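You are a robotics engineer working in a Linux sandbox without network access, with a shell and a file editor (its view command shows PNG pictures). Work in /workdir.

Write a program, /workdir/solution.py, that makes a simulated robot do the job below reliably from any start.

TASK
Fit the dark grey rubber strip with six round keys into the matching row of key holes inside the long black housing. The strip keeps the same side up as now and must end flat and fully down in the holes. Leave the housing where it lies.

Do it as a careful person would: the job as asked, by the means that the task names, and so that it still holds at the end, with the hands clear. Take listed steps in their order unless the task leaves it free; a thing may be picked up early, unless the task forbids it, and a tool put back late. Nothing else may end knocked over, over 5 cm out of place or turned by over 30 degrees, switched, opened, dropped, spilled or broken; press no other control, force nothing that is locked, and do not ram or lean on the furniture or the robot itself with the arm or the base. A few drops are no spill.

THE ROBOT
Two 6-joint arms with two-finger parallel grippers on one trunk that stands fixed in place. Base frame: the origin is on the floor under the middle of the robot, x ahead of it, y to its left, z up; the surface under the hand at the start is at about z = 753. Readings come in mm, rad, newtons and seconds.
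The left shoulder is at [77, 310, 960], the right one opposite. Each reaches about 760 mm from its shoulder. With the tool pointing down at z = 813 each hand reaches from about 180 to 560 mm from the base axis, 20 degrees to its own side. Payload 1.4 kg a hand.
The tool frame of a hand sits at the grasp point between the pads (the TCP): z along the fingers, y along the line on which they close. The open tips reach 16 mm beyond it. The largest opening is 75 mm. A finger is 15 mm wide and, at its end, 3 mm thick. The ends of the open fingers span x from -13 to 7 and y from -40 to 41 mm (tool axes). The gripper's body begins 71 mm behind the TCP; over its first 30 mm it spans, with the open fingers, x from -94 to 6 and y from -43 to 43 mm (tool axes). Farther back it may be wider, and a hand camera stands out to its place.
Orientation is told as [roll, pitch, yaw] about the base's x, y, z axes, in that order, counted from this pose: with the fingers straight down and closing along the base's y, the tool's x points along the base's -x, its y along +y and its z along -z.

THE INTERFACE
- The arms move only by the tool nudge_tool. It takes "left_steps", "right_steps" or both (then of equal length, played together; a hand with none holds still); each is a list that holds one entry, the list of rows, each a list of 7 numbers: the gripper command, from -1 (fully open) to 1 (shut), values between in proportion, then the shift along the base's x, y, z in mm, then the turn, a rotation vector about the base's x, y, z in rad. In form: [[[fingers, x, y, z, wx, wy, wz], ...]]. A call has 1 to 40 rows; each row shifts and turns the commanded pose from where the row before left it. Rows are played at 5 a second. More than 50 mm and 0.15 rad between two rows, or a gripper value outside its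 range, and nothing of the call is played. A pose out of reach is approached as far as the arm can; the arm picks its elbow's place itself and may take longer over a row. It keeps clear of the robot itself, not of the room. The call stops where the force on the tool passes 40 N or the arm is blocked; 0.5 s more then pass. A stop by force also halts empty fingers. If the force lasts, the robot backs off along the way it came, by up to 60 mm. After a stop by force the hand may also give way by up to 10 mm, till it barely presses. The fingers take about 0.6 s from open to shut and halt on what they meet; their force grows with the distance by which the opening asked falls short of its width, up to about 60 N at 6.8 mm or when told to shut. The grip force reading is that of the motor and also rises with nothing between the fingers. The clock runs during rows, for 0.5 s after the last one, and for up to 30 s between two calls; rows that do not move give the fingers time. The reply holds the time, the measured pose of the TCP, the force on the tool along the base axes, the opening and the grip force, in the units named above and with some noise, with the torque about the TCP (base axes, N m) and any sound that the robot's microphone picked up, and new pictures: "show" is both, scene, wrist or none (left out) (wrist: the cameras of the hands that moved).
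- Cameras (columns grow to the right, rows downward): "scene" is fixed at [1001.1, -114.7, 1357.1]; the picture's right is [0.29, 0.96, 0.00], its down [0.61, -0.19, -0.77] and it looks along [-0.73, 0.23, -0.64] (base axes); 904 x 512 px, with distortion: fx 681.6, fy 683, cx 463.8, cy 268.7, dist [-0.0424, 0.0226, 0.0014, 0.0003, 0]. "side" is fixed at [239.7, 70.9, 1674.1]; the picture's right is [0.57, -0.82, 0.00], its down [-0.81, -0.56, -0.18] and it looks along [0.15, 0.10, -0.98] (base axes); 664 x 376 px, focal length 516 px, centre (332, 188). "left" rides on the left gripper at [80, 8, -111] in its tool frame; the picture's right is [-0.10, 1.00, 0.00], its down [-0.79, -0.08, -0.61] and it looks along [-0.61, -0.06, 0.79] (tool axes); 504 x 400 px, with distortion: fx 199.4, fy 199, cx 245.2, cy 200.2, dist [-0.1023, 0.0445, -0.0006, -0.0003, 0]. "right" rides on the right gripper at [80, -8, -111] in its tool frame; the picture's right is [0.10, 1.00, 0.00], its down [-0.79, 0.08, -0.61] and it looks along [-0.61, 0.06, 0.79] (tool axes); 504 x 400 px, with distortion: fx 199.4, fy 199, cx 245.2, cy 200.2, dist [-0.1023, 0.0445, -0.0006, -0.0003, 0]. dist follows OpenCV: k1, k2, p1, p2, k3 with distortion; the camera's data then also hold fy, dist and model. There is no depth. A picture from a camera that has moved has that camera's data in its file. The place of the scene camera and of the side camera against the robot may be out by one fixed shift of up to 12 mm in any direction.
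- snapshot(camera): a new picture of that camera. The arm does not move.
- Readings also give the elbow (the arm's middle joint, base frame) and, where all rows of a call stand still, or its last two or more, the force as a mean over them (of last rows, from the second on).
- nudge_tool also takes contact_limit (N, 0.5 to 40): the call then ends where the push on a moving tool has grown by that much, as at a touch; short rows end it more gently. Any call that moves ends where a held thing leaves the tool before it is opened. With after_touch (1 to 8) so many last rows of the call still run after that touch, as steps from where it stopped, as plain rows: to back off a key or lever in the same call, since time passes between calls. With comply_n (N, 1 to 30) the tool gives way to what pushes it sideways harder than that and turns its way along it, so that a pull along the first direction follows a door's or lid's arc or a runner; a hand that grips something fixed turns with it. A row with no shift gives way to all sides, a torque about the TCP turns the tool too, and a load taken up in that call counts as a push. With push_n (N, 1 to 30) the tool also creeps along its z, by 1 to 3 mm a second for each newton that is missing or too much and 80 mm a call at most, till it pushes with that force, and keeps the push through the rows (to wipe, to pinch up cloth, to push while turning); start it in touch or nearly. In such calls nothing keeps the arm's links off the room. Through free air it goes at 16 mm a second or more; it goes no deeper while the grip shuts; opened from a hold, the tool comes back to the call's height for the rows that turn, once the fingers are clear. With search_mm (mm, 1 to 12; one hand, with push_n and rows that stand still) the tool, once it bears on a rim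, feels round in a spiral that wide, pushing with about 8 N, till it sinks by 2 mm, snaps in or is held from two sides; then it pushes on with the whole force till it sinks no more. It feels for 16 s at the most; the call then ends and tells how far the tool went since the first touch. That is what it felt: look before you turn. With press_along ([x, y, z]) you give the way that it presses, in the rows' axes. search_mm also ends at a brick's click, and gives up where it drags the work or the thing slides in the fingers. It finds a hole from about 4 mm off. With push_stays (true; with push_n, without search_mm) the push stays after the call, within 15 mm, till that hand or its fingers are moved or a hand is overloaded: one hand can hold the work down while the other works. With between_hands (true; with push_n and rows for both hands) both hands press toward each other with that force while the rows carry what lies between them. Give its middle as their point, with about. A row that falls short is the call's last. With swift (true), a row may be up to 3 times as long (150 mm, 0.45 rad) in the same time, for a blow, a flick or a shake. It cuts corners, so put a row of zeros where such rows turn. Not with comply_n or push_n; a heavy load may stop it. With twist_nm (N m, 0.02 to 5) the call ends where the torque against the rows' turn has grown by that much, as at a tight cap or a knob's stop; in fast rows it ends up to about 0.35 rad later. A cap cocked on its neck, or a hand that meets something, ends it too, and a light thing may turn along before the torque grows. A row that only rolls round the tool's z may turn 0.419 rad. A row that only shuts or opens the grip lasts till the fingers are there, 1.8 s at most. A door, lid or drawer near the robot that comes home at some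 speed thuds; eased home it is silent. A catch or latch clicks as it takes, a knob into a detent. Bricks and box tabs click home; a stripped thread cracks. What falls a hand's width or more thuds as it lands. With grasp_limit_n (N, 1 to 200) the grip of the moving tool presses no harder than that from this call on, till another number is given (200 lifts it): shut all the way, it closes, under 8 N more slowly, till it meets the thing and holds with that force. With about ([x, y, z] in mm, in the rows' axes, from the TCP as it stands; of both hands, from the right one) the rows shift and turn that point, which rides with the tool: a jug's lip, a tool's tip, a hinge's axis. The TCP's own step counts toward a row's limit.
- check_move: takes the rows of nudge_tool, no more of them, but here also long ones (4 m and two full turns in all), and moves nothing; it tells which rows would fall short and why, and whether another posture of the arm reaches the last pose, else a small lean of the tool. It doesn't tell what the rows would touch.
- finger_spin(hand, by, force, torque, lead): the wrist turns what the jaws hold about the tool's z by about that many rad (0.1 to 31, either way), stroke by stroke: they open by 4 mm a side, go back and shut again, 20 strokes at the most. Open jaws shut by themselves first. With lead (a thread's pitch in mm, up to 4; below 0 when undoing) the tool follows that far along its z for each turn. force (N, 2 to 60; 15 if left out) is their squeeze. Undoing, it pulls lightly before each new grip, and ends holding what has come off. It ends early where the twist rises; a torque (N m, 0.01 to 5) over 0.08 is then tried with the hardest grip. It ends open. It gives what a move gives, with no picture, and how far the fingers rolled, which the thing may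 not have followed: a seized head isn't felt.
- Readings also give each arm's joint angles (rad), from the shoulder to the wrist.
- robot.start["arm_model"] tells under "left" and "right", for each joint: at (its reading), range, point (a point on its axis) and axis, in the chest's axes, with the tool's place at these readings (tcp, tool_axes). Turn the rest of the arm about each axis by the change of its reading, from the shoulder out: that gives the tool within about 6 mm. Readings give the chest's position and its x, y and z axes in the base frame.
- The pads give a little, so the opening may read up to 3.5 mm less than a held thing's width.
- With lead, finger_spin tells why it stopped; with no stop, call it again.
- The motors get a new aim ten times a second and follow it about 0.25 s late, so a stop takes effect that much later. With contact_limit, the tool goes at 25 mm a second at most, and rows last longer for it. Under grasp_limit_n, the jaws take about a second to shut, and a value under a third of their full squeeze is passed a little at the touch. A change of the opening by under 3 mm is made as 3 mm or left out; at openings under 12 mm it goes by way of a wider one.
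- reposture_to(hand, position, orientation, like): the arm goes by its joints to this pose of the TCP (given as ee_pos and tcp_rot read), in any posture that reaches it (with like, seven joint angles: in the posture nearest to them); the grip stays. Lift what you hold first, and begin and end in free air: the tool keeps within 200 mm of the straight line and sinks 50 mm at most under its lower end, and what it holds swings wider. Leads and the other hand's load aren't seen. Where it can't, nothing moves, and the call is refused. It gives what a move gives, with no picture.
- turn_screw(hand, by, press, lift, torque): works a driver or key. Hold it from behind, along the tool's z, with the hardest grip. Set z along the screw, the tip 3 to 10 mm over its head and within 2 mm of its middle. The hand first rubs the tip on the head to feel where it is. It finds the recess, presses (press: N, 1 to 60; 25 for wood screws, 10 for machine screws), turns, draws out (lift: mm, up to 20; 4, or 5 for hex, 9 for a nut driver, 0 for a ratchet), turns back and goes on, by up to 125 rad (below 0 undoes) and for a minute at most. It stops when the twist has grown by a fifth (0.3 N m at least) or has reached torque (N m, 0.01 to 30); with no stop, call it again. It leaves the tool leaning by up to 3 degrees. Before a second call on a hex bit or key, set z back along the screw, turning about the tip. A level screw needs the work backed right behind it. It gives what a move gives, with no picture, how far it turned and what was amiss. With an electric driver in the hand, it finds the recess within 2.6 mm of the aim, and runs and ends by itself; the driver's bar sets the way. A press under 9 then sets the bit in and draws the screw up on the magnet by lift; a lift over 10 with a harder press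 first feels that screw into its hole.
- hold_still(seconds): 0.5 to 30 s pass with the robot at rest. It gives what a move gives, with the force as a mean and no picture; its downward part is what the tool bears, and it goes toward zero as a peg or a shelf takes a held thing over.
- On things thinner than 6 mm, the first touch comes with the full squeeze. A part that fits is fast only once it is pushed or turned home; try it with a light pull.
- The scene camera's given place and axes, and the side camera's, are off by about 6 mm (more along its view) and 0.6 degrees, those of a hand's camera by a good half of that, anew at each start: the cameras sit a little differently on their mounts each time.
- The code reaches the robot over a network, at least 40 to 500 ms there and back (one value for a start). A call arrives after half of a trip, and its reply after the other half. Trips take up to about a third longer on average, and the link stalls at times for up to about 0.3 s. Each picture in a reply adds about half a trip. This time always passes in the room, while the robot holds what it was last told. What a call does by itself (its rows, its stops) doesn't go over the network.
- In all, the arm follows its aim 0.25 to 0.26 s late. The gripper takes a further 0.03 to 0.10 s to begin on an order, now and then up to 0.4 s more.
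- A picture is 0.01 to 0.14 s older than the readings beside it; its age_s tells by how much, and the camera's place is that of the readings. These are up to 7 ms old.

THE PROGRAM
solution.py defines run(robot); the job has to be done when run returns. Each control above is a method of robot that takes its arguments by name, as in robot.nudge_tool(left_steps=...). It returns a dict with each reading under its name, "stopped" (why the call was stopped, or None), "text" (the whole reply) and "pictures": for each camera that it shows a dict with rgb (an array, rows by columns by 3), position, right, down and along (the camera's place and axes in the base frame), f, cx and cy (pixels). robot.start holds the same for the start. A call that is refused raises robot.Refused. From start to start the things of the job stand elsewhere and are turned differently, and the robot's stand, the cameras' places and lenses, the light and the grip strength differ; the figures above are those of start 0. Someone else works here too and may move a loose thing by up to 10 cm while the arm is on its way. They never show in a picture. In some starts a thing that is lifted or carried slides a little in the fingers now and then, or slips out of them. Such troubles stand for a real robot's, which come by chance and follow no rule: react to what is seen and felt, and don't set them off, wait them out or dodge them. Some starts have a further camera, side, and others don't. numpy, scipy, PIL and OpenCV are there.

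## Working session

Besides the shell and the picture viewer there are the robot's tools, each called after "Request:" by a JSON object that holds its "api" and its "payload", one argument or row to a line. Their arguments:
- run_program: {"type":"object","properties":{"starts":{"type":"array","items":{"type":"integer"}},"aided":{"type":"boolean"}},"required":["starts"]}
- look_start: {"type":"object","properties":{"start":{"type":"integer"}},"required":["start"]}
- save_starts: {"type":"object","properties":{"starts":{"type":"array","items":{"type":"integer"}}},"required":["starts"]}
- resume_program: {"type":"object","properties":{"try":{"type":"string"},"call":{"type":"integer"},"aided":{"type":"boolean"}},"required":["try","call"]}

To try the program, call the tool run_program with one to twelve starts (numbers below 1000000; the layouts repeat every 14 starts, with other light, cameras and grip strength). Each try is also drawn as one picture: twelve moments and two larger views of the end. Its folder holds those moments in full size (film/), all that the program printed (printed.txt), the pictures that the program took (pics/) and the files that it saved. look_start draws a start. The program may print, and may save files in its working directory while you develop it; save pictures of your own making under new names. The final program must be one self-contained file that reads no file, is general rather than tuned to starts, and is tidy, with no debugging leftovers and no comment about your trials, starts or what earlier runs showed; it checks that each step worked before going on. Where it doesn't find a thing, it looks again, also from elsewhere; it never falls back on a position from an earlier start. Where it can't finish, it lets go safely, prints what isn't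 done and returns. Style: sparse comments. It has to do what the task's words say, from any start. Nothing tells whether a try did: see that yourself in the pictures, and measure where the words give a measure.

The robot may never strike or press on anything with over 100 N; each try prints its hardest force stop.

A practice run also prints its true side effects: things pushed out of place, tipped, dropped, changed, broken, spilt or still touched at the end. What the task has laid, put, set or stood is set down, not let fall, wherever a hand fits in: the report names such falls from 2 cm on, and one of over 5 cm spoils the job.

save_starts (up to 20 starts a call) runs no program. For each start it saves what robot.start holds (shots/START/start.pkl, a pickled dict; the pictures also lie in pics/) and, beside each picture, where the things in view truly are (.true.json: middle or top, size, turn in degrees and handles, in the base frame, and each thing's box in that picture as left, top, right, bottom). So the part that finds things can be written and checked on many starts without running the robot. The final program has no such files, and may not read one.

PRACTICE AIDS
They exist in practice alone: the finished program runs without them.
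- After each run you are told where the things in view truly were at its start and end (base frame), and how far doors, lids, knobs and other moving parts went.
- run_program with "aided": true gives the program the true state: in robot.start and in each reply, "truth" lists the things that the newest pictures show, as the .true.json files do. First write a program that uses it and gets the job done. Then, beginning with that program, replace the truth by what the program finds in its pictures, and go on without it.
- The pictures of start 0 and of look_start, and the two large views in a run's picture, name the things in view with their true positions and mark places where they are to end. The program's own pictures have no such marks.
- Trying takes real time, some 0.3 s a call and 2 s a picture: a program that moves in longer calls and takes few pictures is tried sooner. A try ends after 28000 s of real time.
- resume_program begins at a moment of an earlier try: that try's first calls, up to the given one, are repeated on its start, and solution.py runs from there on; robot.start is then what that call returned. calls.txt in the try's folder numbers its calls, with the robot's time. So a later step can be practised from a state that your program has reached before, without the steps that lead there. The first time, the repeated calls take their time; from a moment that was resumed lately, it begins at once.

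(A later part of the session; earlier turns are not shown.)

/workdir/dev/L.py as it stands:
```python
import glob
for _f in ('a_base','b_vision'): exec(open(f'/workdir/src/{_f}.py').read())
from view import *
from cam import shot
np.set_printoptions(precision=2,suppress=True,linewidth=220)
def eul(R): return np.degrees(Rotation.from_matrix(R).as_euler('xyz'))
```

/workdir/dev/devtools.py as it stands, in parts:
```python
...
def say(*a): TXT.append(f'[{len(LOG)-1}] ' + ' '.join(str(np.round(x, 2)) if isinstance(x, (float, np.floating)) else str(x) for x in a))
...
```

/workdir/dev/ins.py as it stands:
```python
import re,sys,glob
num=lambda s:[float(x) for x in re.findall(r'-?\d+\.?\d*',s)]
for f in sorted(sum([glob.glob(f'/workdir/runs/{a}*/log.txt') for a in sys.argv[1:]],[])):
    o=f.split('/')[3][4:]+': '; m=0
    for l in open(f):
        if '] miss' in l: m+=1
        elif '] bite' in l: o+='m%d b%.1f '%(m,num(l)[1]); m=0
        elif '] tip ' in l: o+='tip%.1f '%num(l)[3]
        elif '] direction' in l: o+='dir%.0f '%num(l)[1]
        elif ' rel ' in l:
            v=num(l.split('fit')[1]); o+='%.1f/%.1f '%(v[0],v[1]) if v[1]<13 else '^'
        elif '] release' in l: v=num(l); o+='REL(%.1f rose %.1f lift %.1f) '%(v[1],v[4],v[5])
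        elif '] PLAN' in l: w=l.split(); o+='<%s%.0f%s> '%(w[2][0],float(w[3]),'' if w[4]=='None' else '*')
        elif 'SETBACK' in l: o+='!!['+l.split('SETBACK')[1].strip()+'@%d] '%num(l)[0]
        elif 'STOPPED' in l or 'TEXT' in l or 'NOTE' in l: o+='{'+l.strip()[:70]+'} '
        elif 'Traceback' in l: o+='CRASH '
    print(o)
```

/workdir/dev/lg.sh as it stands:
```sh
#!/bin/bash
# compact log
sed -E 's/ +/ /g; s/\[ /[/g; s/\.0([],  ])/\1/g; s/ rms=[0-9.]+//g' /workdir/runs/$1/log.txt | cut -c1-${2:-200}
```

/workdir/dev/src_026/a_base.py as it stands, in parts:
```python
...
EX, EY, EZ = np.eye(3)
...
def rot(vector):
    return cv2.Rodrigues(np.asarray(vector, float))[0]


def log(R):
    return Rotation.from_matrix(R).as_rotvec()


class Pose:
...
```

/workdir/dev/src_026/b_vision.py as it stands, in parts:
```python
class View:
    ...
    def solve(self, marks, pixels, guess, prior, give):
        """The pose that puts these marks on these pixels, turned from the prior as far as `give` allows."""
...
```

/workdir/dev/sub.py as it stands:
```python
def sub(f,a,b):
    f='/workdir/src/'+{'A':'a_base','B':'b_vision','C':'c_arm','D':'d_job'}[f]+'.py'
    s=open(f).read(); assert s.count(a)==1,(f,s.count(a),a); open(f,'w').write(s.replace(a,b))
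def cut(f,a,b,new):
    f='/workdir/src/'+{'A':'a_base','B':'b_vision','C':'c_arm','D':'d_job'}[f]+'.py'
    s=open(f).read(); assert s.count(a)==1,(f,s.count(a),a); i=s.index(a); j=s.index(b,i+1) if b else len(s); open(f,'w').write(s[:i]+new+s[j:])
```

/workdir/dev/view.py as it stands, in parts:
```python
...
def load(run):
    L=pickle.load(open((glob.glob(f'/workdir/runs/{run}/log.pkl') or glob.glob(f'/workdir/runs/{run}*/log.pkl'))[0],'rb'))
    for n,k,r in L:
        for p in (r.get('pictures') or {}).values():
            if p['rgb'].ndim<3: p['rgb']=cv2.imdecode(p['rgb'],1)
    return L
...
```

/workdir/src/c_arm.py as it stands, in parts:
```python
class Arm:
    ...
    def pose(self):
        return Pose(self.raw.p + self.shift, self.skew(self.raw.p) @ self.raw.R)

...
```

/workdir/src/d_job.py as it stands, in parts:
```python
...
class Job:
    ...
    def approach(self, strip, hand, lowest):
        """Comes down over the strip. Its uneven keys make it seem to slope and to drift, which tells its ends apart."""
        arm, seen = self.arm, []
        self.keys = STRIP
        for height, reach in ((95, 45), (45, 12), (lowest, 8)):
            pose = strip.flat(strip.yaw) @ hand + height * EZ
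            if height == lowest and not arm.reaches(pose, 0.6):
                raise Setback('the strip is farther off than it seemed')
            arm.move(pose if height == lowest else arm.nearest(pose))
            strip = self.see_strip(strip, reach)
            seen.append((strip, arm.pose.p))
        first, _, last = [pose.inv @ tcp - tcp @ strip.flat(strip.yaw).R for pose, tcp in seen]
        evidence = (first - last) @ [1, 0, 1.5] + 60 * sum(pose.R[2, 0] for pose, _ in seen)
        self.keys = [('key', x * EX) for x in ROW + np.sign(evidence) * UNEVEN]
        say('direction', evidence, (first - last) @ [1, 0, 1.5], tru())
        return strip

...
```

```bash
cd /workdir; python dev/ins.py 027; for r in runs/027*; do echo $r; dev/lg.sh ${r#runs/} 150 | grep -E '\] (lean|housing)' | cut -c1-110; done | grep -v housing; dev/lg.sh 027_start26 150 | grep -E '\] (housing|located)' | cut -c1-150;  grep -h '] fingers' runs/027*/log.txt | sed -E 's/ +/ /g' | awk '$3>19 && $3<23 && $4<17' | cut -d' ' -f3- | tr '\n' ';'
```

```text
start26: <r8*> <r8*> <r8*> dir1 tip21.7 m3 b5.5 <r8> dir-5 tip23.8 m4 b3.1 ^^0.9/9.5 0.1/3.8 REL(17.9 rose 5.2 lift 1.3) 0.9/0.5 
start28: <r8*> <r8*> <r8*> dir10 tip19.4 m3 b3.2 m6 b6.4 <r8> dir12 tip17.1 m5 b4.0 ^^1.5/7.3 0.5/8.9 2.1/7.3 2.0/7.4 0.8/7.1 0.2/4.7 REL(17.9 rose 3.8 lift 1.0) 0.3/0.2 
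start33: <r14*> <r14*> <r14*> dir-11 tip14.1 m2 b6.4 <r14> dir-5 tip20.2 m5 b3.6 ^^^^0.8/9.0 2.1/7.8 0.8/8.7 1.0/5.6 0.7/5.4 0.8/4.0 REL(17.6 rose 6.8 lift 0.7) 0.7/0.4 
start34: <r14*> <r14*> <r14*> !![the strip is not where it was seen@28] <r14*> dir11 tip17.4 m3 b3.9 <r14> dir8 tip16.6 m6 b4.7 m5 b3.6 ^^1.6/8.4 1.5/7.6 1.3/6.2 0.8/5.2 0.4/3.2 0.6/3.3 2.2/8.4 1.1/7.0 0.8/9.0 0.3/3.3 0.5/4.5 REL(17.7 rose 5.4 lift 0.8) 0.7/0.1 
start38: <l23> <l26> dir-4 tip21.5 m3 b2.9 ^^0.9/9.6 0.7/5.4 0.7/5.5 0.5/5.6 0.9/2.6 REL(17.4 rose 5.6 lift 0.7) 1.1/-0.1 
start39: <l8> <l8> dir7 tip21.3 m4 b3.8 ^^^2.2/9.6 1.9/8.3 2.3/6.9 0.6/8.9 1.9/6.9 0.7/6.4 1.1/3.4 0.3/3.2 0.3/2.9 0.9/3.4 1.0/6.1 0.2/4.1 0.9/6.2 1.3/1.2 0.5/4.6 REL(17.8 rose 6.4 lift 0.2) 0.4/0.4 
start40: <r11*> <r8*> <r8*> !![the strip is not where it was seen@30] <r8*> dir-3 tip20.3 m4 b6.7 <r8> dir-6 tip21.8 m4 b3.3 ^^1.4/8.0 0.5/8.1 1.5/7.2 0.8/7.4 1.5/3.5 REL(17.5 rose 3.8 lift 1.4) 1.2/0.6 
start41: <l8> <l8> !![the strip is not where it was seen@18] <l8> dir-5 tip24.7 m5 b5.1 m3 b2.9 ^^2.3/7.1 1.1/7.5 1.0/8.3 1.6/8.4 0.5/8.8 0.6/3.3 REL(17.8 rose 5.4 lift 1.2) 0.9/0.8 
runs/027_start26
[10] lean right [-1.3 3.36 0.16] [-6.45 8.4 5.07]
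[19] lean left [0.7 1.76 -3.3 ] [-3.16 16.56 4.01]
runs/027_start28
[10] lean right [1.33 0.55 2.22] [-6.34 -15.44 0.52]
[19] lean left [0.37 5.21 0.79] [-5.18 4.16 -8.33]
runs/027_start33
[10] lean right [-0.69 2.82 -2.34] [-10.7 -1.51 0.5 ]
[21] lean left [2.72 2.57 -3.17] [1.7 14.19 -2.65]
runs/027_start34
[10] lean right [1.12 3.47 0.63] [-8.12 -22.38 -5.63]
[19] lean left [0.56 2.96 1.27] [-1.08 7.11 -6.52]
runs/027_start38
[10] lean left [1.93 -3.51 0.84] [3.45 -4.91 9.11]
runs/027_start39
[7] lean left [2.5 2.76 2.45] [-0.86 4.88 1.98]
runs/027_start40
[10] lean right [-1. 3.47 -0.51] [7.34 -5.9 1.02]
[19] lean left [0.48 1.66 -3.4 ] [11.37 0.47 -0.37]
runs/027_start41
[8] lean left [-2.41 1.67 3.63] [-4.78 -1.05 7.06]
[1] located housing [489.55 -105.03 751.1 ] [1.14 -0.75 163.38] n=24/24 [481.7 -175.5 2046.7] T [473, 63, 757] -147 0 [753, 762] H [493, -117] 163.0
[2] located strip [469.55 76.67 754.41] [0. 0.59 33.63] n=6/6 [481.7 -175.5 2046.7] T [473, 63, 757] -147 0 [753, 762] H [493, -117] 163.0
[8] housing [500.61 -106.68 755.52] [-3.03 1.65 163.33] n=30/30 [490.1 -104.8 876.4]
[10] housing [490.05 -107.71 763.56] [-0.16 0.04 163.18] n=24/24 [487.03 -106.92 820.73]
[12] located strip [468.65 73.8 766.92] [0. 0.94 34.18] n=6/6 [396.13 -85.08 966.47] T [473, 63, 757] -147 0 [753, 762] H [493, -117] 163.0
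[17] housing [496.92 -122.12 758.91] [1.09 0.82 166.59] n=24/24 [451.7 -73.9 871. ]
[19] housing [489.19 -106.23 762.91] [0.41 0.35 163.48] n=24/24 [455.36 -75.07 826.73]
[22] located strip [467.48 75.73 765.1 ] [-0. -0.88 -146.29] n=6/6 [341.4 -30.17 934.65] T [473, 63, 757] -147 0 [753, 762] H [493, -117] 163.0
[69] located strip [469.44 -4.78 762.12] [0. 1.14 -16.68] n=6/6 [365.92 27.98 949.81] T [475, -20, 757] 163 0 [753, 762] H [493, -117] 163.0
21.1 15.2 [-0.4 1.1 0.5];20.7 15.2 [1.1 0.4 3.5];20.8 15.4 [ 0.7 -1.4 1.5];21.1 15.4 [ 0.7 -0.6 -1.2];21.1 15.4 [-0.5 0.3 0.3];20.8 15.2 [ 1.7 -0.1 0.3];21.2 15.2 [1. 0.5 0. ];20.5 15.2 [-0.3 0.1 0. ];21.4 15.2 [ 0.6 -0.1 -1.8];21.1 15.2 [-0.3 0. 0.2];21.3 15.1 [-0.1 0.5 0.5];21.1 15.3 [-0.1 -0.4 0. ];21.2 15.1 [-0.7 1.2 0.4];21.2 15.1 [-0.4 -0.5 -0.2];20.4 15.1 [-0.8 0.9 -1.1];21.1 15.1 [ 0.4 -0.1 0.3];
```

```bash
cd /workdir/dev; cat > q2.py <<'E'
import re,glob,numpy as np
num=lambda s:[float(x) for x in re.findall(r'-?\d+\.?\d*',s)]
D=[]
for f in sorted(glob.glob('/workdir/runs/02[5-9]*/log.txt')+glob.glob('/workdir/runs/03*/log.txt')):
    S=[];tilt=0
    for l in open(f):
        if '] strip [' in l: S.append(num(l))
        if '] direction' in l and ' T ' in l:
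            v=num(l); yaw=S[-1][6]; ty=v[6]
            s=np.sign(np.cos(np.radians(yaw-ty)))
            D.append((s,v[1],v[2],v[1]-v[2],f.split('/')[3]))
for s in (1,-1):
    A=np.array([d[1:4] for d in D if d[0]==s]); print(s,len(A),A.mean(0).round(1),A.std(0).round(1),np.corrcoef(A[:,1],A[:,2])[0,1].round(2)); print(np.sort(A[:,0]).round(0))
X=np.array([d[2:4] for d in D]);y=np.array([d[0] for d in D])
C=(np.cov(X[y>0].T)+np.cov(X[y<0].T))/2; w=np.linalg.solve(C,X[y>0].mean(0)-X[y<0].mean(0)); w/=w[0]; p=X@w
print(w,p[y>0].mean(),p[y>0].std(),p[y<0].mean(),p[y<0].std(),p[y>0].min(),p[y<0].max())
E
python q2.py
```

```text
1 28 [10.7  5.3  5.4] [3.6 2.7 3. ] -0.19
[ 4.  5.  5.  6.  7.  7.  8.  8.  9.  9.  9. 10. 10. 11. 11. 12. 12. 12.
 12. 13. 13. 13. 13. 13. 15. 16. 17. 18.]
-1 24 [-5.6 -2.9 -2.7] [2.8 1.6 2.7] -0.22
[-13. -11.  -8.  -8.  -7.  -7.  -7.  -6.  -6.  -6.  -6.  -6.  -5.  -5.
  -5.  -5.  -5.  -5.  -4.  -4.  -3.  -3.  -2.   1.]
[1.         0.62917442] 8.696242561641874 2.952872393491944 -4.643409913770817 2.0292722801126497 3.4798956891037154 0.9937963933907364
```

```bash
cd /workdir/dev; cat > q3.py <<'E'
from L import *
for run in ('027_start34','027_start39','027_start28'):
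    L=load(run)
    for t in [r for n,k,r in L if r.get('truth')][-1]['truth']:
        if 'key' in t['name'] and 'tray' not in t['name'] or 'housing' in t['name']: print({k:v for k,v in t.items() if 'box' not in k})
    if run=='027_start34':
      for t in L[0][2]['truth']:
        if 'key' in t['name'] and 'tray' not in t['name'] or 'goal' in t['name']: print('START',{k:v for k,v in t.items() if 'box' not in k})
im=cv2.imread('/workdir/runs/026_start34/film.png'); print(im.shape)
a=cv2.resize(im[820:980,150:500],None,fx=3,fy=3,interpolation=cv2.INTER_CUBIC)
im=cv2.imread('/workdir/runs/027_start34/film.png')
b=cv2.resize(im[820:980,150:500],None,fx=3,fy=3,interpolation=cv2.INTER_CUBIC)
cv2.imwrite('/tmp/a.png',np.vstack([a,b]))
E
python q3.py; ls ../runs/027_start34 ../runs/027_start34/film
```

```text
{'name': 'silicone key strip', 'centre': [488.0, -9.0, 760.0], 'size': [131.0, 16.0, 9.0], 'yaw': 5.0, 'tilt': 0, 'foot_top_z': [755.0, 764.0]}
{'name': 'key holes', 'top': [489.0, -9.0, 755.0], 'size': [133.0, 18.0], 'yaw': 5.0}
START {'name': 'silicone key strip', 'centre': [511.0, 132.0, 757.0], 'size': [131.0, 16.0, 9.0], 'yaw': 0.0, 'tilt': 0, 'foot_top_z': [753.0, 762.0]}
START {'name': 'key holes', 'top': [489.0, -9.0, 755.0], 'size': [133.0, 18.0], 'yaw': 5.0}
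{'name': 'silicone key strip', 'centre': [420.0, 13.0, 760.0], 'size': [131.0, 16.0, 9.0], 'yaw': 0.0, 'tilt': 0, 'foot_top_z': [755.0, 764.0]}
{'name': 'key holes', 'top': [420.0, 13.0, 755.0], 'size': [133.0, 18.0], 'yaw': 0.0}
{'name': 'silicone key strip', 'centre': [507.0, -83.0, 760.0], 'size': [131.0, 16.0, 9.0], 'yaw': -15.0, 'tilt': 0, 'foot_top_z': [755.0, 764.0]}
{'name': 'key holes', 'top': [507.0, -83.0, 755.0], 'size': [133.0, 18.0], 'yaw': -15.0}
(1000, 1280, 3)
../runs/027_start34:
calls.txt
film
film.png
log.pkl
log.txt
pics
printed.txt
solution.py

../runs/027_start34/film:
00_0s.png
01_12s.png
02_26s.png
03_40s.png
04_53s.png
05_69s.png
06_80s.png
07_99s.png
08_117s.png
09_139s.png
10_165s.png
11_184s.png
```

View /tmp/a.png

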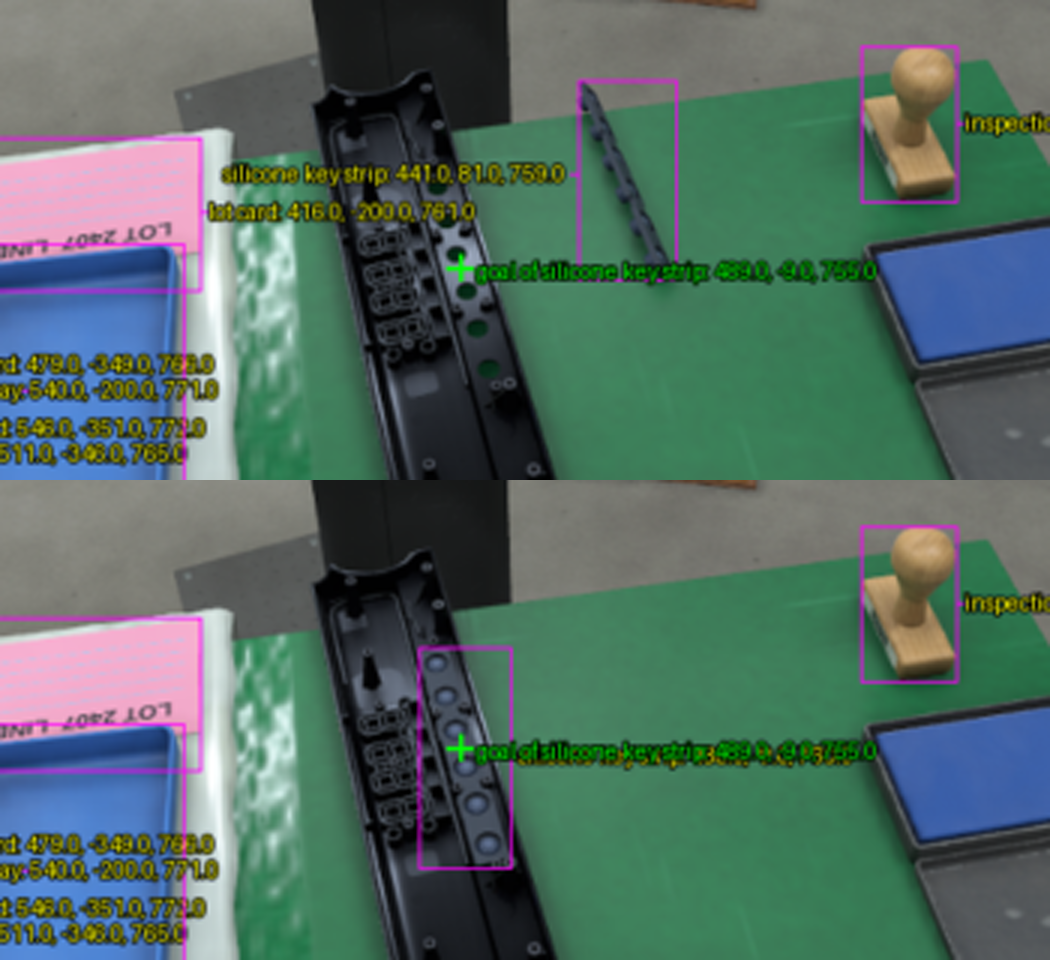

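```bash
cd /workdir/dev; cat > e9.py <<'E'
from sub import *
sub('D',"evidence = (first - last) @ [1, 0, 1.5] + 60 * sum(pose.R[2, 0] for pose, _ in seen)","evidence = (first - last) @ [1, 0, 1.5] + 40 * sum(pose.R[2, 0] for pose, _ in seen) - 1.2")
E
python e9.py
cat > x6.py <<'E'

_r0 = run
def run(robot):
    robot.start = dict(robot.start, pictures={k: v for k, v in robot.start['pictures'].items() if k != 'side'})
    seed = int(abs(robot.start['left_ee_pos'][0] * 10))
    loc, state = Job.locate, {'n': 0}
    def locate(self, name, find):
        p = loc(self, name, find)
        if name == 'housing' and not state['n'] and seed % 3 == 0:
            state['n'] = 1; say('NOTE housing spoilt'); return Pose(p.p + [-30, 70, 0], p.R @ rot(EZ * 0.3))
        return p
    Job.locate = locate
    try: _r0(robot)
    finally: Job.locate = loc
E
cd ..; dev/mk.sh src/d_job.py dev/x6.py
```

```text
(no output)
```

Request:
{"api": "run_program", "payload": {
  "starts": [42,43,44,45,46,47,48,49],
  "aided": true
}}

```text
start 42: the program ran to its end; ended at 144 s after 110 calls; force stops 0; side effects: none; picture: runs/028_start42/film.png
truly, at the start (base frame, mm): silicone key strip middle [497.0, 40.0, 757.0], turned 34.0 degrees; key holes top [507.0, -85.0, 755.0], turned -15.0 degrees; lot card middle [416.0, -250.0, 761.0], turned -90.0 degrees; panel housing middle [501.0, -105.0, 768.0], turned -15.0 degrees; key strip tray middle [540.0, -250.0, 771.0], turned -92.0 degrees; circuit board middle [464.0, -407.0, 793.0], turned -135.0 degrees; circuit board middle [479.0, -399.0, 766.0], turned -105.0 degrees; circuit board middle [466.0, -426.0, 783.0], turned -93.0 degrees; circuit board middle [511.0, -396.0, 765.0], turned -149.0 degrees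; circuit board middle [523.0, -404.0, 784.0], turned -115.0 degrees; circuit board middle [546.0, -401.0, 772.0], turned 94.0 degrees; circuit board middle [493.0, -449.0, 774.0], turned -126.0 degrees; inspection stamp middle [450.0, 185.0, 792.0], turned 0.0 degrees; circuit board middle [599.0, -396.0, 771.0], turned -84.0 degrees; circuit board middle [528.0, -469.0, 774.0], turned -139.0 degrees; circuit board middle [551.0, -475.0, 776.0], turned -115.0 degrees
truly, at the end (base frame, mm): silicone key strip middle [506.0, -82.0, 760.0], turned -15.0 degrees; key holes top [507.0, -82.0, 755.0], turned -15.0 degrees; circuit board middle [464.0, -407.0, 793.0], turned -135.0 degrees; lot card middle [416.0, -250.0, 761.0], turned -90.0 degrees; circuit board middle [466.0, -426.0, 783.0], turned -93.0 degrees; circuit board middle [479.0, -399.0, 766.0], turned -105.0 degrees; circuit board middle [493.0, -449.0, 774.0], turned -126.0 degrees; circuit board middle [511.0, -396.0, 765.0], turned -149.0 degrees; circuit board middle [523.0, -404.0, 784.0], turned -115.0 degrees; inspection stamp middle [450.0, 185.0, 792.0], turned 0.0 degrees; circuit board middle [528.0, -469.0, 774.0], turned -139.0 degrees; circuit board middle [546.0, -401.0, 772.0], turned 94.0 degrees; key strip tray middle [540.0, -250.0, 771.0], turned -92.0 degrees; circuit board middle [551.0, -475.0, 776.0], turned -115.0 degrees; circuit board middle [578.0, -476.0, 777.0], turned -142.0 degrees; circuit board middle [599.0, -396.0, 771.0], turned -84.0 degrees
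The strip is seated.

start 43: the program ran to its end; ended at 99 s after 100 calls; force stops 0; side effects: none; picture: runs/028_start43/film.png
truly, at the start (base frame, mm): silicone key strip middle [423.0, 28.0, 757.0], turned 18.0 degrees; key holes top [435.0, -105.0, 755.0], turned 167.0 degrees; lot card middle [366.0, -250.0, 761.0], turned -90.0 degrees; key strip tray middle [490.0, -250.0, 771.0], turned -92.0 degrees; panel housing middle [440.0, -84.0, 768.0], turned 167.0 degrees; circuit board middle [414.0, -407.0, 793.0], turned -135.0 degrees; inspection stamp middle [400.0, 185.0, 792.0], turned 0.0 degrees; circuit board middle [429.0, -399.0, 766.0], turned -105.0 degrees; circuit board middle [416.0, -426.0, 783.0], turned -93.0 degrees; circuit board middle [461.0, -396.0, 765.0], turned -149.0 degrees; circuit board middle [473.0, -404.0, 784.0], turned -115.0 degrees; circuit board middle [496.0, -401.0, 772.0], turned 94.0 degrees; circuit board middle [443.0, -449.0, 774.0], turned -126.0 degrees; circuit board middle [549.0, -396.0, 771.0], turned -84.0 degrees; circuit board middle [478.0, -469.0, 774.0], turned -139.0 degrees; circuit board middle [501.0, -475.0, 776.0], turned -115.0 degrees
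truly, at the end (base frame, mm): silicone key strip middle [427.0, 11.0, 759.0], turned 15.0 degrees; key holes top [435.0, -105.0, 755.0], turned 167.0 degrees; circuit board middle [414.0, -407.0, 793.0], turned -135.0 degrees; circuit board middle [416.0, -426.0, 783.0], turned -93.0 degrees; circuit board middle [429.0, -399.0, 766.0], turned -105.0 degrees; circuit board middle [443.0, -449.0, 774.0], turned -126.0 degrees; circuit board middle [473.0, -404.0, 784.0], turned -115.0 degrees; circuit board middle [461.0, -396.0, 765.0], turned -149.0 degrees; circuit board middle [478.0, -469.0, 774.0], turned -139.0 degrees; lot card middle [366.0, -250.0, 761.0], turned -90.0 degrees; circuit board middle [496.0, -401.0, 772.0], turned 94.0 degrees; circuit board middle [501.0, -475.0, 776.0], turned -115.0 degrees; inspection stamp middle [400.0, 185.0, 792.0], turned 0.0 degrees; circuit board middle [528.0, -476.0, 777.0], turned -142.0 degrees; circuit board middle [549.0, -396.0, 771.0], turned -84.0 degrees; key strip tray middle [490.0, -250.0, 771.0], turned -92.0 degrees
The strip is not fitted: the strip is not where it was seen.

start 44: the program ran to its end; ended at 108 s after 91 calls; force stops 0; side effects: none; picture: runs/028_start44/film.png
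truly, at the start (base frame, mm): silicone key strip middle [392.0, 53.0, 757.0], turned -49.0 degrees; key holes top [392.0, -78.0, 755.0], turned 4.0 degrees; inspection stamp middle [350.0, 185.0, 792.0], turned 0.0 degrees; ink pad middle [485.0, 192.0, 761.0], turned -90.0 degrees; lot card middle [316.0, -250.0, 761.0], turned -90.0 degrees; key strip tray middle [440.0, -250.0, 771.0], turned -92.0 degrees; panel housing middle [394.0, -99.0, 768.0], turned 4.0 degrees; circuit board middle [364.0, -407.0, 793.0], turned -135.0 degrees; circuit board middle [411.0, -396.0, 765.0], turned -149.0 degrees; circuit board middle [423.0, -404.0, 784.0], turned -115.0 degrees; circuit board middle [379.0, -399.0, 766.0], turned -105.0 degrees; circuit board middle [366.0, -426.0, 783.0], turned -93.0 degrees; circuit board middle [446.0, -401.0, 772.0], turned 94.0 degrees; tester mains plug middle [645.0, 238.0, 819.0], turned 0.0 degrees; circuit board middle [393.0, -449.0, 774.0], turned -126.0 degrees; circuit board middle [499.0, -396.0, 771.0], turned -84.0 degrees
truly, at the end (base frame, mm): silicone key strip middle [392.0, -79.0, 760.0], turned 4.0 degrees; key holes top [392.0, -78.0, 755.0], turned 4.0 degrees; circuit board middle [364.0, -407.0, 793.0], turned -135.0 degrees; circuit board middle [366.0, -426.0, 783.0], turned -93.0 degrees; circuit board middle [379.0, -399.0, 766.0], turned -105.0 degrees; circuit board middle [393.0, -449.0, 774.0], turned -126.0 degrees; circuit board middle [423.0, -404.0, 784.0], turned -115.0 degrees; circuit board middle [411.0, -396.0, 765.0], turned -149.0 degrees; circuit board middle [428.0, -469.0, 774.0], turned -139.0 degrees; lot card middle [316.0, -250.0, 761.0], turned -90.0 degrees; circuit board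 middle [446.0, -401.0, 772.0], turned 94.0 degrees; circuit board middle [451.0, -475.0, 776.0], turned -115.0 degrees; circuit board middle [478.0, -476.0, 777.0], turned -142.0 degrees; inspection stamp middle [350.0, 185.0, 792.0], turned 0.0 degrees; key strip tray middle [440.0, -250.0, 771.0], turned -92.0 degrees; circuit board middle [499.0, -396.0, 771.0], turned -84.0 degrees
The strip is seated.

start 45: the program ran to its end; ended at 104 s after 83 calls; force stops 0; side effects: none; picture: runs/028_start45/film.png
truly, at the start (base frame, mm): silicone key strip middle [449.0, 76.0, 757.0], turned -167.0 degrees; key holes top [441.0, -61.0, 755.0], turned -171.0 degrees; inspection stamp middle [400.0, 185.0, 792.0], turned 0.0 degrees; lot card middle [366.0, -250.0, 761.0], turned -90.0 degrees; key strip tray middle [490.0, -250.0, 771.0], turned -92.0 degrees; panel housing middle [437.0, -40.0, 768.0], turned -171.0 degrees; ink pad middle [535.0, 192.0, 761.0], turned -90.0 degrees; circuit board middle [414.0, -407.0, 793.0], turned -135.0 degrees; circuit board middle [461.0, -396.0, 765.0], turned -149.0 degrees; circuit board middle [429.0, -399.0, 766.0], turned -105.0 degrees; circuit board middle [416.0, -426.0, 783.0], turned -93.0 degrees; circuit board middle [473.0, -404.0, 784.0], turned -115.0 degrees; circuit board middle [496.0, -401.0, 772.0], turned 94.0 degrees; circuit board middle [443.0, -449.0, 774.0], turned -126.0 degrees; circuit board middle [549.0, -396.0, 771.0], turned -84.0 degrees; circuit board middle [478.0, -469.0, 774.0], turned -139.0 degrees
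truly, at the end (base frame, mm): silicone key strip middle [441.0, -64.0, 760.0], turned -171.0 degrees; key holes top [441.0, -65.0, 755.0], turned -171.0 degrees; circuit board middle [414.0, -407.0, 793.0], turned -135.0 degrees; circuit board middle [416.0, -426.0, 783.0], turned -93.0 degrees; circuit board middle [429.0, -399.0, 766.0], turned -105.0 degrees; circuit board middle [443.0, -449.0, 774.0], turned -126.0 degrees; lot card middle [366.0, -250.0, 761.0], turned -90.0 degrees; circuit board middle [461.0, -396.0, 765.0], turned -149.0 degrees; circuit board middle [473.0, -404.0, 784.0], turned -115.0 degrees; circuit board middle [452.0, -473.0, 776.0], turned -39.0 degrees; circuit board middle [478.0, -469.0, 774.0], turned -139.0 degrees; circuit board middle [496.0, -401.0, 772.0], turned 94.0 degrees; inspection stamp middle [400.0, 185.0, 792.0], turned 0.0 degrees; circuit board middle [501.0, -475.0, 776.0], turned -115.0 degrees; circuit board middle [528.0, -476.0, 777.0], turned -142.0 degrees; key strip tray middle [490.0, -250.0, 771.0], turned -92.0 degrees
The strip is seated.

start 46: the program ran to its end; ended at 122 s after 105 calls; force stops 0; side effects: none; picture: runs/028_start46/film.png
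truly, at the start (base frame, mm): silicone key strip middle [462.0, 70.0, 757.0], turned 150.0 degrees; key holes top [414.0, -43.0, 755.0], turned -14.0 degrees; inspection stamp middle [350.0, 185.0, 792.0], turned 0.0 degrees; lot card middle [316.0, -250.0, 761.0], turned -90.0 degrees; ink pad middle [485.0, 192.0, 761.0], turned -90.0 degrees; panel housing middle [409.0, -63.0, 768.0], turned -14.0 degrees; key strip tray middle [440.0, -250.0, 771.0], turned -92.0 degrees; circuit board middle [364.0, -407.0, 793.0], turned -135.0 degrees; circuit board middle [411.0, -396.0, 765.0], turned -149.0 degrees; circuit board middle [379.0, -399.0, 766.0], turned -105.0 degrees; circuit board middle [366.0, -426.0, 783.0], turned -93.0 degrees; circuit board middle [423.0, -404.0, 784.0], turned -115.0 degrees; circuit board middle [446.0, -401.0, 772.0], turned 94.0 degrees; tester mains plug middle [645.0, 238.0, 819.0], turned 0.0 degrees; circuit board middle [393.0, -449.0, 774.0], turned -126.0 degrees; circuit board middle [499.0, -396.0, 771.0], turned -84.0 degrees
truly, at the end (base frame, mm): silicone key strip middle [414.0, -35.0, 760.0], turned 166.0 degrees; key holes top [415.0, -36.0, 755.0], turned -14.0 degrees; circuit board middle [364.0, -407.0, 793.0], turned -135.0 degrees; circuit board middle [366.0, -426.0, 783.0], turned -93.0 degrees; circuit board middle [379.0, -399.0, 766.0], turned -105.0 degrees; circuit board middle [393.0, -449.0, 774.0], turned -126.0 degrees; circuit board middle [423.0, -404.0, 784.0], turned -115.0 degrees; circuit board middle [411.0, -396.0, 765.0], turned -149.0 degrees; circuit board middle [402.0, -473.0, 776.0], turned -39.0 degrees; circuit board middle [428.0, -469.0, 774.0], turned -139.0 degrees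; lot card middle [316.0, -250.0, 761.0], turned -90.0 degrees; circuit board middle [446.0, -401.0, 772.0], turned 94.0 degrees; circuit board middle [451.0, -475.0, 776.0], turned -115.0 degrees; inspection stamp middle [350.0, 185.0, 792.0], turned 0.0 degrees; circuit board middle [478.0, -476.0, 777.0], turned -142.0 degrees; key strip tray middle [440.0, -250.0, 771.0], turned -92.0 degrees
The strip is seated.

start 47: the program ran to its end; ended at 190 s after 115 calls; force stops 0; side effects: none; picture: runs/028_start47/film.png
truly, at the start (base frame, mm): silicone key strip middle [428.0, 99.0, 757.0], turned 132.0 degrees; key holes top [499.0, -22.0, 755.0], turned 3.0 degrees; inspection stamp middle [450.0, 185.0, 792.0], turned 0.0 degrees; lot card middle [416.0, -250.0, 761.0], turned -90.0 degrees; panel housing middle [500.0, -43.0, 768.0], turned 3.0 degrees; ink pad middle [585.0, 192.0, 761.0], turned -90.0 degrees; key strip tray middle [540.0, -250.0, 771.0], turned -92.0 degrees; circuit board middle [464.0, -407.0, 793.0], turned -135.0 degrees; circuit board middle [480.0, -399.0, 766.0], turned -105.0 degrees; circuit board middle [511.0, -396.0, 765.0], turned -149.0 degrees; circuit board middle [466.0, -426.0, 783.0], turned -93.0 degrees; circuit board middle [523.0, -404.0, 784.0], turned -115.0 degrees; circuit board middle [546.0, -401.0, 772.0], turned 94.0 degrees; circuit board middle [493.0, -449.0, 774.0], turned -126.0 degrees; tester mains plug middle [745.0, 238.0, 819.0], turned 0.0 degrees; circuit board middle [599.0, -396.0, 771.0], turned -84.0 degrees
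truly, at the end (base frame, mm): silicone key strip middle [498.0, -22.0, 760.0], turned -178.0 degrees; key holes top [499.0, -21.0, 755.0], turned 2.0 degrees; circuit board middle [464.0, -407.0, 793.0], turned -135.0 degrees; lot card middle [416.0, -250.0, 761.0], turned -90.0 degrees; circuit board middle [466.0, -426.0, 783.0], turned -93.0 degrees; circuit board middle [480.0, -399.0, 766.0], turned -105.0 degrees; circuit board middle [493.0, -449.0, 774.0], turned -126.0 degrees; circuit board middle [511.0, -396.0, 765.0], turned -149.0 degrees; circuit board middle [523.0, -404.0, 784.0], turned -115.0 degrees; circuit board middle [528.0, -469.0, 774.0], turned -139.0 degrees; circuit board middle [546.0, -401.0, 772.0], turned 94.0 degrees; inspection stamp middle [450.0, 185.0, 792.0], turned 0.0 degrees; key strip tray middle [540.0, -250.0, 771.0], turned -92.0 degrees; circuit board middle [551.0, -475.0, 776.0], turned -115.0 degrees; circuit board middle [578.0, -476.0, 777.0], turned -142.0 degrees; circuit board middle [599.0, -396.0, 771.0], turned -84.0 degrees
The strip is seated.

start 48: the program ran to its end; ended at 205 s after 132 calls; force stops 0; side effects: none; picture: runs/028_start48/film.png
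truly, at the start (base frame, mm): silicone key strip middle [511.0, 132.0, 757.0], turned 0.0 degrees; key holes top [489.0, -9.0, 755.0], turned 5.0 degrees; inspection stamp middle [450.0, 235.0, 792.0], turned 0.0 degrees; lot card middle [416.0, -200.0, 761.0], turned -90.0 degrees; panel housing middle [491.0, -30.0, 768.0], turned 5.0 degrees; ink pad middle [585.0, 242.0, 761.0], turned -90.0 degrees; key strip tray middle [540.0, -200.0, 771.0], turned -92.0 degrees; circuit board middle [464.0, -357.0, 793.0], turned -135.0 degrees; circuit board middle [479.0, -349.0, 766.0], turned -105.0 degrees; circuit board middle [466.0, -376.0, 783.0], turned -93.0 degrees; circuit board middle [511.0, -346.0, 765.0], turned -149.0 degrees; circuit board middle [523.0, -354.0, 784.0], turned -115.0 degrees; circuit board middle [546.0, -351.0, 772.0], turned 94.0 degrees; circuit board middle [493.0, -399.0, 774.0], turned -126.0 degrees; circuit board middle [528.0, -419.0, 774.0], turned -139.0 degrees; circuit board middle [599.0, -346.0, 771.0], turned -84.0 degrees
truly, at the end (base frame, mm): silicone key strip middle [487.0, -7.0, 760.0], turned 4.0 degrees; key holes top [487.0, -8.0, 755.0], turned 4.0 degrees; circuit board middle [464.0, -357.0, 793.0], turned -135.0 degrees; circuit board middle [466.0, -376.0, 783.0], turned -93.0 degrees; circuit board middle [479.0, -349.0, 766.0], turned -105.0 degrees; circuit board middle [493.0, -399.0, 774.0], turned -126.0 degrees; inspection stamp middle [450.0, 235.0, 792.0], turned 0.0 degrees; circuit board middle [511.0, -346.0, 765.0], turned -149.0 degrees; lot card middle [416.0, -200.0, 761.0], turned -90.0 degrees; circuit board middle [523.0, -354.0, 784.0], turned -115.0 degrees; circuit board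 middle [528.0, -419.0, 774.0], turned -139.0 degrees; circuit board middle [546.0, -351.0, 772.0], turned 94.0 degrees; circuit board middle [551.0, -425.0, 776.0], turned -115.0 degrees; circuit board middle [578.0, -426.0, 777.0], turned -142.0 degrees; key strip tray middle [540.0, -200.0, 771.0], turned -92.0 degrees; circuit board middle [599.0, -346.0, 771.0], turned -84.0 degrees
The strip is seated.

start 49: the program ran to its end; ended at 219 s after 172 calls; force stops 0; side effects: none; picture: runs/028_start49/film.png
truly, at the start (base frame, mm): silicone key strip middle [477.0, -11.0, 757.0], turned -142.0 degrees; key holes top [420.0, -88.0, 755.0], turned 0.0 degrees; inspection stamp middle [350.0, 135.0, 792.0], turned 0.0 degrees; ink pad middle [485.0, 142.0, 761.0], turned -90.0 degrees; panel housing middle [420.0, -109.0, 768.0], turned 0.0 degrees; lot card middle [316.0, -300.0, 761.0], turned -90.0 degrees; key strip tray middle [440.0, -300.0, 771.0], turned -92.0 degrees; tester mains plug middle [645.0, 188.0, 819.0], turned 0.0 degrees; green tested bin middle [650.0, -30.0, 783.0], turned -91.0 degrees; circuit board middle [364.0, -457.0, 793.0], turned -135.0 degrees; circuit board middle [651.0, -30.0, 762.0], turned -3.0 degrees; circuit board middle [411.0, -446.0, 765.0], turned -149.0 degrees; circuit board middle [379.0, -449.0, 766.0], turned -105.0 degrees; circuit board middle [423.0, -454.0, 784.0], turned -115.0 degrees; circuit board middle [366.0, -476.0, 783.0], turned -93.0 degrees; circuit board middle [446.0, -451.0, 772.0], turned 94.0 degrees
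truly, at the end (base frame, mm): silicone key strip middle [418.0, -57.0, 759.0], turned -172.0 degrees; key holes top [420.0, -88.0, 755.0], turned 0.0 degrees; circuit board middle [364.0, -457.0, 793.0], turned -135.0 degrees; circuit board middle [366.0, -476.0, 783.0], turned -93.0 degrees; lot card middle [316.0, -300.0, 761.0], turned -90.0 degrees; circuit board middle [379.0, -449.0, 766.0], turned -105.0 degrees; circuit board middle [411.0, -446.0, 765.0], turned -149.0 degrees; circuit board middle [423.0, -454.0, 784.0], turned -115.0 degrees; circuit board middle [393.0, -499.0, 774.0], turned -126.0 degrees; circuit board middle [446.0, -451.0, 772.0], turned 94.0 degrees; circuit board middle [402.0, -523.0, 776.0], turned -39.0 degrees; circuit board middle [428.0, -519.0, 774.0], turned -139.0 degrees; key strip tray middle [440.0, -300.0, 771.0], turned -92.0 degrees; circuit board middle [451.0, -525.0, 776.0], turned -115.0 degrees; circuit board middle [478.0, -526.0, 777.0], turned -142.0 degrees; circuit board middle [499.0, -446.0, 771.0], turned -84.0 degrees
truly, parts that move: tester lid turns from 0 (shut) to 100 (open) degrees: -0 at the start, -0 to -0 on the way, -0 at the end
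The strip is not fitted: the strip is not where it was seen.
```

```bash
cd /workdir; python dev/ins.py 028 | sed -E 's/(<[lr][0-9]+\*?> !!\[the strip is not where it was seen@[0-9]+\] ){3,}/ ...repeats /' | cut -c1-500; for r in 43 49; do echo; n=$(grep -n -m1 -E ' T \[[^]]*\] \S+ [1-9][0-9]+ ' runs/028_start$r/log.txt | cut -d: -f1); dev/lg.sh 028_start$r 150 | sed -n "$((n-16)),$((n+3))p" | sed -E 's/ H \[.*//' | cut -c1-135; done
```

```text
start42: {[1] NOTE housing spoilt} <l17> !![the housing is not where it was seen@5] <r20*> <r23> dir6 tip20.5 !![the strip does not lie right in the hand@43] <r23> dir8 tip20.6 m10 b2.6 ^^^1.9/12.8 0.8/8.9 1.9/5.6 0.9/6.4 0.7/5.3 0.5/3.6 REL(17.7 rose 5.8 lift 0.9) 0.4/0.1 
start43: <r11> <r8> dir9 tip15.1 !![the strip is not where it was seen@40] <r8> !![the strip is not where it was seen@47] !![the right arm does not rise@52]  ...repeats 
start44: {[1] NOTE housing spoilt} <l8> !![the housing is not where it was seen@5] <r8> <r8> dir9 tip15.2 m4 b2.5 m9 b3.9 ^^^^^^0.8/9.0 1.0/4.3 REL(16.4 rose 5.4 lift 0.6) 1.4/1.2 
start45: <l11> !![the left arm does not rise@12] <l11> dir-7 tip20.5 m2 b4.0 ^^^1.9/10.0 0.9/7.7 1.9/6.9 0.8/9.6 1.3/5.8 0.9/5.6 1.6/6.6 1.2/10.0 0.6/8.7 2.5/7.4 1.3/8.0 1.4/7.1 0.6/8.9 0.7/4.4 REL(17.7 rose 5.9 lift 0.9) 0.9/0.8 
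start46: <l14> <l11> !![the strip is not where it was seen@15] <l11> dir-8 tip17.9 m6 b3.8 ^^1.4/7.9 0.8/6.6 0.7/3.0 0.8/2.9 0.9/5.7 0.6/5.2 1.2/1.6 2.8/7.2 1.6/9.9 1.5/7.1 ^1.5/6.4 1.3/6.5 1.4/9.0 0.8/8.2 0.5/3.4 REL(17.9 rose 4.9 lift 4.9) REL(17.9 rose 5.9 lift -0.1) 0.6/0.1 
start47: <r11*> <r11*> <r11*> dir-10 tip18.2 m2 b5.0 <r11> dir-6 tip16.1 m2 b3.9 ^^^^1.4/10.8 0.8/9.7 0.2/4.2 REL(17.8 rose 5.2 lift 2.1) 1.0/0.3 
start48: <r17*> <r17*> <r17*> !![the strip is not where it was seen@25] <r17*> dir10 tip13.9 m7 b4.8 <r17> dir7 tip20.9 m2 b3.4 ^^0.9/8.0 0.7/3.5 REL(17.9 rose 4.2 lift 4.4) REL(17.9 rose 6.8 lift 0.5) 0.6/0.1 
start49: {[1] NOTE housing spoilt} <r11> !![the housing is not where it was seen@5] <r11> <r14> !![the strip is not where it was seen@19] <r11> dir-7 tip18.6 m2 b2.0 m2 b5.0 m5 b2.4 m5 b3.3 {[82] STOPPED stopped in row 7 (right hand): the held thing left the to} !![the right arm was stopped@82]  ...repeats 

[11] strip [427.18 47.12 761.51] [-0.01 -2.07 17.57] n=6/6 T [423, 28, 757] 18 0 [753, 762]
[12] mv [1.92 2.33 1.36] bend 0.7 [-3.95 -2.81 -6.55 1.22 -3.04 -3.28] [0. 0. 0. 0. 0. 0.]
[13] strip [428.16 45.44 762.82] [0. -1.82 17.42] n=6/6 T [423, 28, 757] 18 0 [753, 762]
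[14] mv [1.94 1.11 3.05] bend 0.81 [-3.43 -2.66 -2.41 -0.52 -2.39 -3.28] [0. 0. 0. 0. 0. 0.]
[15] strip [427.17 45.24 763.51] [0. -1.38 17.4 ] n=6/6 T [423, 28, 757] 18 0 [753, 762]
[15] direction 9.07 6.59 T [423, 28, 757] 18 0 [753, 762]
[29] touch [-2.7 -3.2 -0.6 -0.4 -2.7 -3.7 -1. -0.6 -0.4 -1. -0.1 0.1 -0.2 -0.1]
[30] strip [426.3 45.36 764.6 ] [0. -0.69 17.39] n=6/6 T [423, 28, 757] 18 0 [753, 762]
[30] tip [6.87 0. 15.07]
[31] fingers 33.3 21.8 [0.2 1.8 -0.2]
[32] strip [428.24 38.95 764.26] [0.01 -0.56 15.05] n=6/6 T [425, 22, 757] 15 0 [753, 762]
[32] miss [4.47 6.32 -5.56]
[33] mv [-0.25 -1.07 -1.16] bend 0.89 [-3.43 -2.66 -2.41 -0.52 -2.39 -3.28] [1.1 -1.19 0.78 -1.06 2.39 1.47]
[34] strip [428.67 34.73 765.27] [-0. -0.83 15.13] n=6/6 T [425, 18, 757] 16 0 [753, 762]
[34] miss [0.37 3.11 -1.96]
[35] mv [2.02 0.05 3.53] bend 0.91 [-3.43 -2.66 -2.41 -0.52 -2.39 -3.28] [2.37 0.43 2.02 -1.76 4.21 2.77]
[36] strip [429.78 31.76 765.76] [0. -0.89 15.08] n=6/6 T [426, 16, 758] 15 13 [752, 764]
[36] miss [1.63 2.79 2.94]
[37] mv [0.51 0.82 -0.55] bend 0.92 [-3.43 -2.66 -2.41 -0.52 -2.39 -3.28] [2.87 -0.41 2.99 -1.2 6.33 2.77]
[38] strip [430.15 30.2 766.1 ] [-0. -0.84 15.29] n=6/6 T [426, 15, 759] 15 23 [752, 766]

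[74] mv [1.07 0.68 1.77] bend 0.95 [0.85 0.05 -9.21 7.56 0.7 0.44] [0.19 -2.71 4.87 -2.44 -0.28 0.34]
[75] strip [428.19 18.91 764.7 ] [-0. 0.39 47.75] n=6/6 T [426, 25, 757] -131 0 [753, 762]
[75] miss [1.02 0.25 1.27]
[76] mv [-2.05 -1.53 -0.83] bend 0.95 [0.85 0.05 -9.21 7.56 0.7 0.44] [0.02 -3.09 4.87 -4.81 -0.28 0.34]
[77] strip [428.13 18.48 764.15] [-0. 0.68 47.74] n=6/6 T [426, 25, 757] -131 0 [753, 762]
[77] miss [-2.31 0.74 -0.19]
[78] fingers 21.1 15.1 [0.3 0. 0. ]
[79] held [0.63 -3.43 16.61] [179.99 -10.94 -179.96] 15.1 6 T [426, 25, 757] -131 0 [753, 762]
[79] bite 3.26
[80] mv [-0.4 -0.4 0.45] bend 0.88 [0.85 1.42 -11.2 8.19 0.7 0.44] [0. 0. 0. 0. 0. 0.]
[81] held [0.58 -3.31 16.75] [179.98 -10.88 -179.92] 15.1 6 T [426, 25, 799] -131 0 [795, 803]
[82] STOPPED stopped in row 7 (right hand): the held thing left the tool; the commanded pose is now the measured one
[82] SETBACK the right arm was stopped
[83] fingers 0 0 [-0.3 0.4 0. ]
[84] mv [1.6 1.1 2.86] bend 1.47 [0.85 0.2 -5.95 3.58 0.7 0.44] [0. 0. 0. 0. 0. 0.]
[85] mv [-0.85 0. -1.23] bend 1.46 [0.8 -2.36 -3.46 0.61 1.61 1.13] [0. 0. 0. 0. 0. 0.]
[86] final None T [419, -59, 759] -172 35 [751, 767]
[87] mv [0.7 0.3 0.36] bend 1.38 [0.8 -2.57 -2.54 0.49 1.61 1.13] [0. 0. 0. 0. 0. 0.]
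[88] located strip [442.49 -63.8 761.88] [-0. 0.93 -173.35] n=5/5 [320.72 -98.58 957.53] T [419, -59, 759] -172 35 [751, 767]
[88] PLAN right 8 None
```

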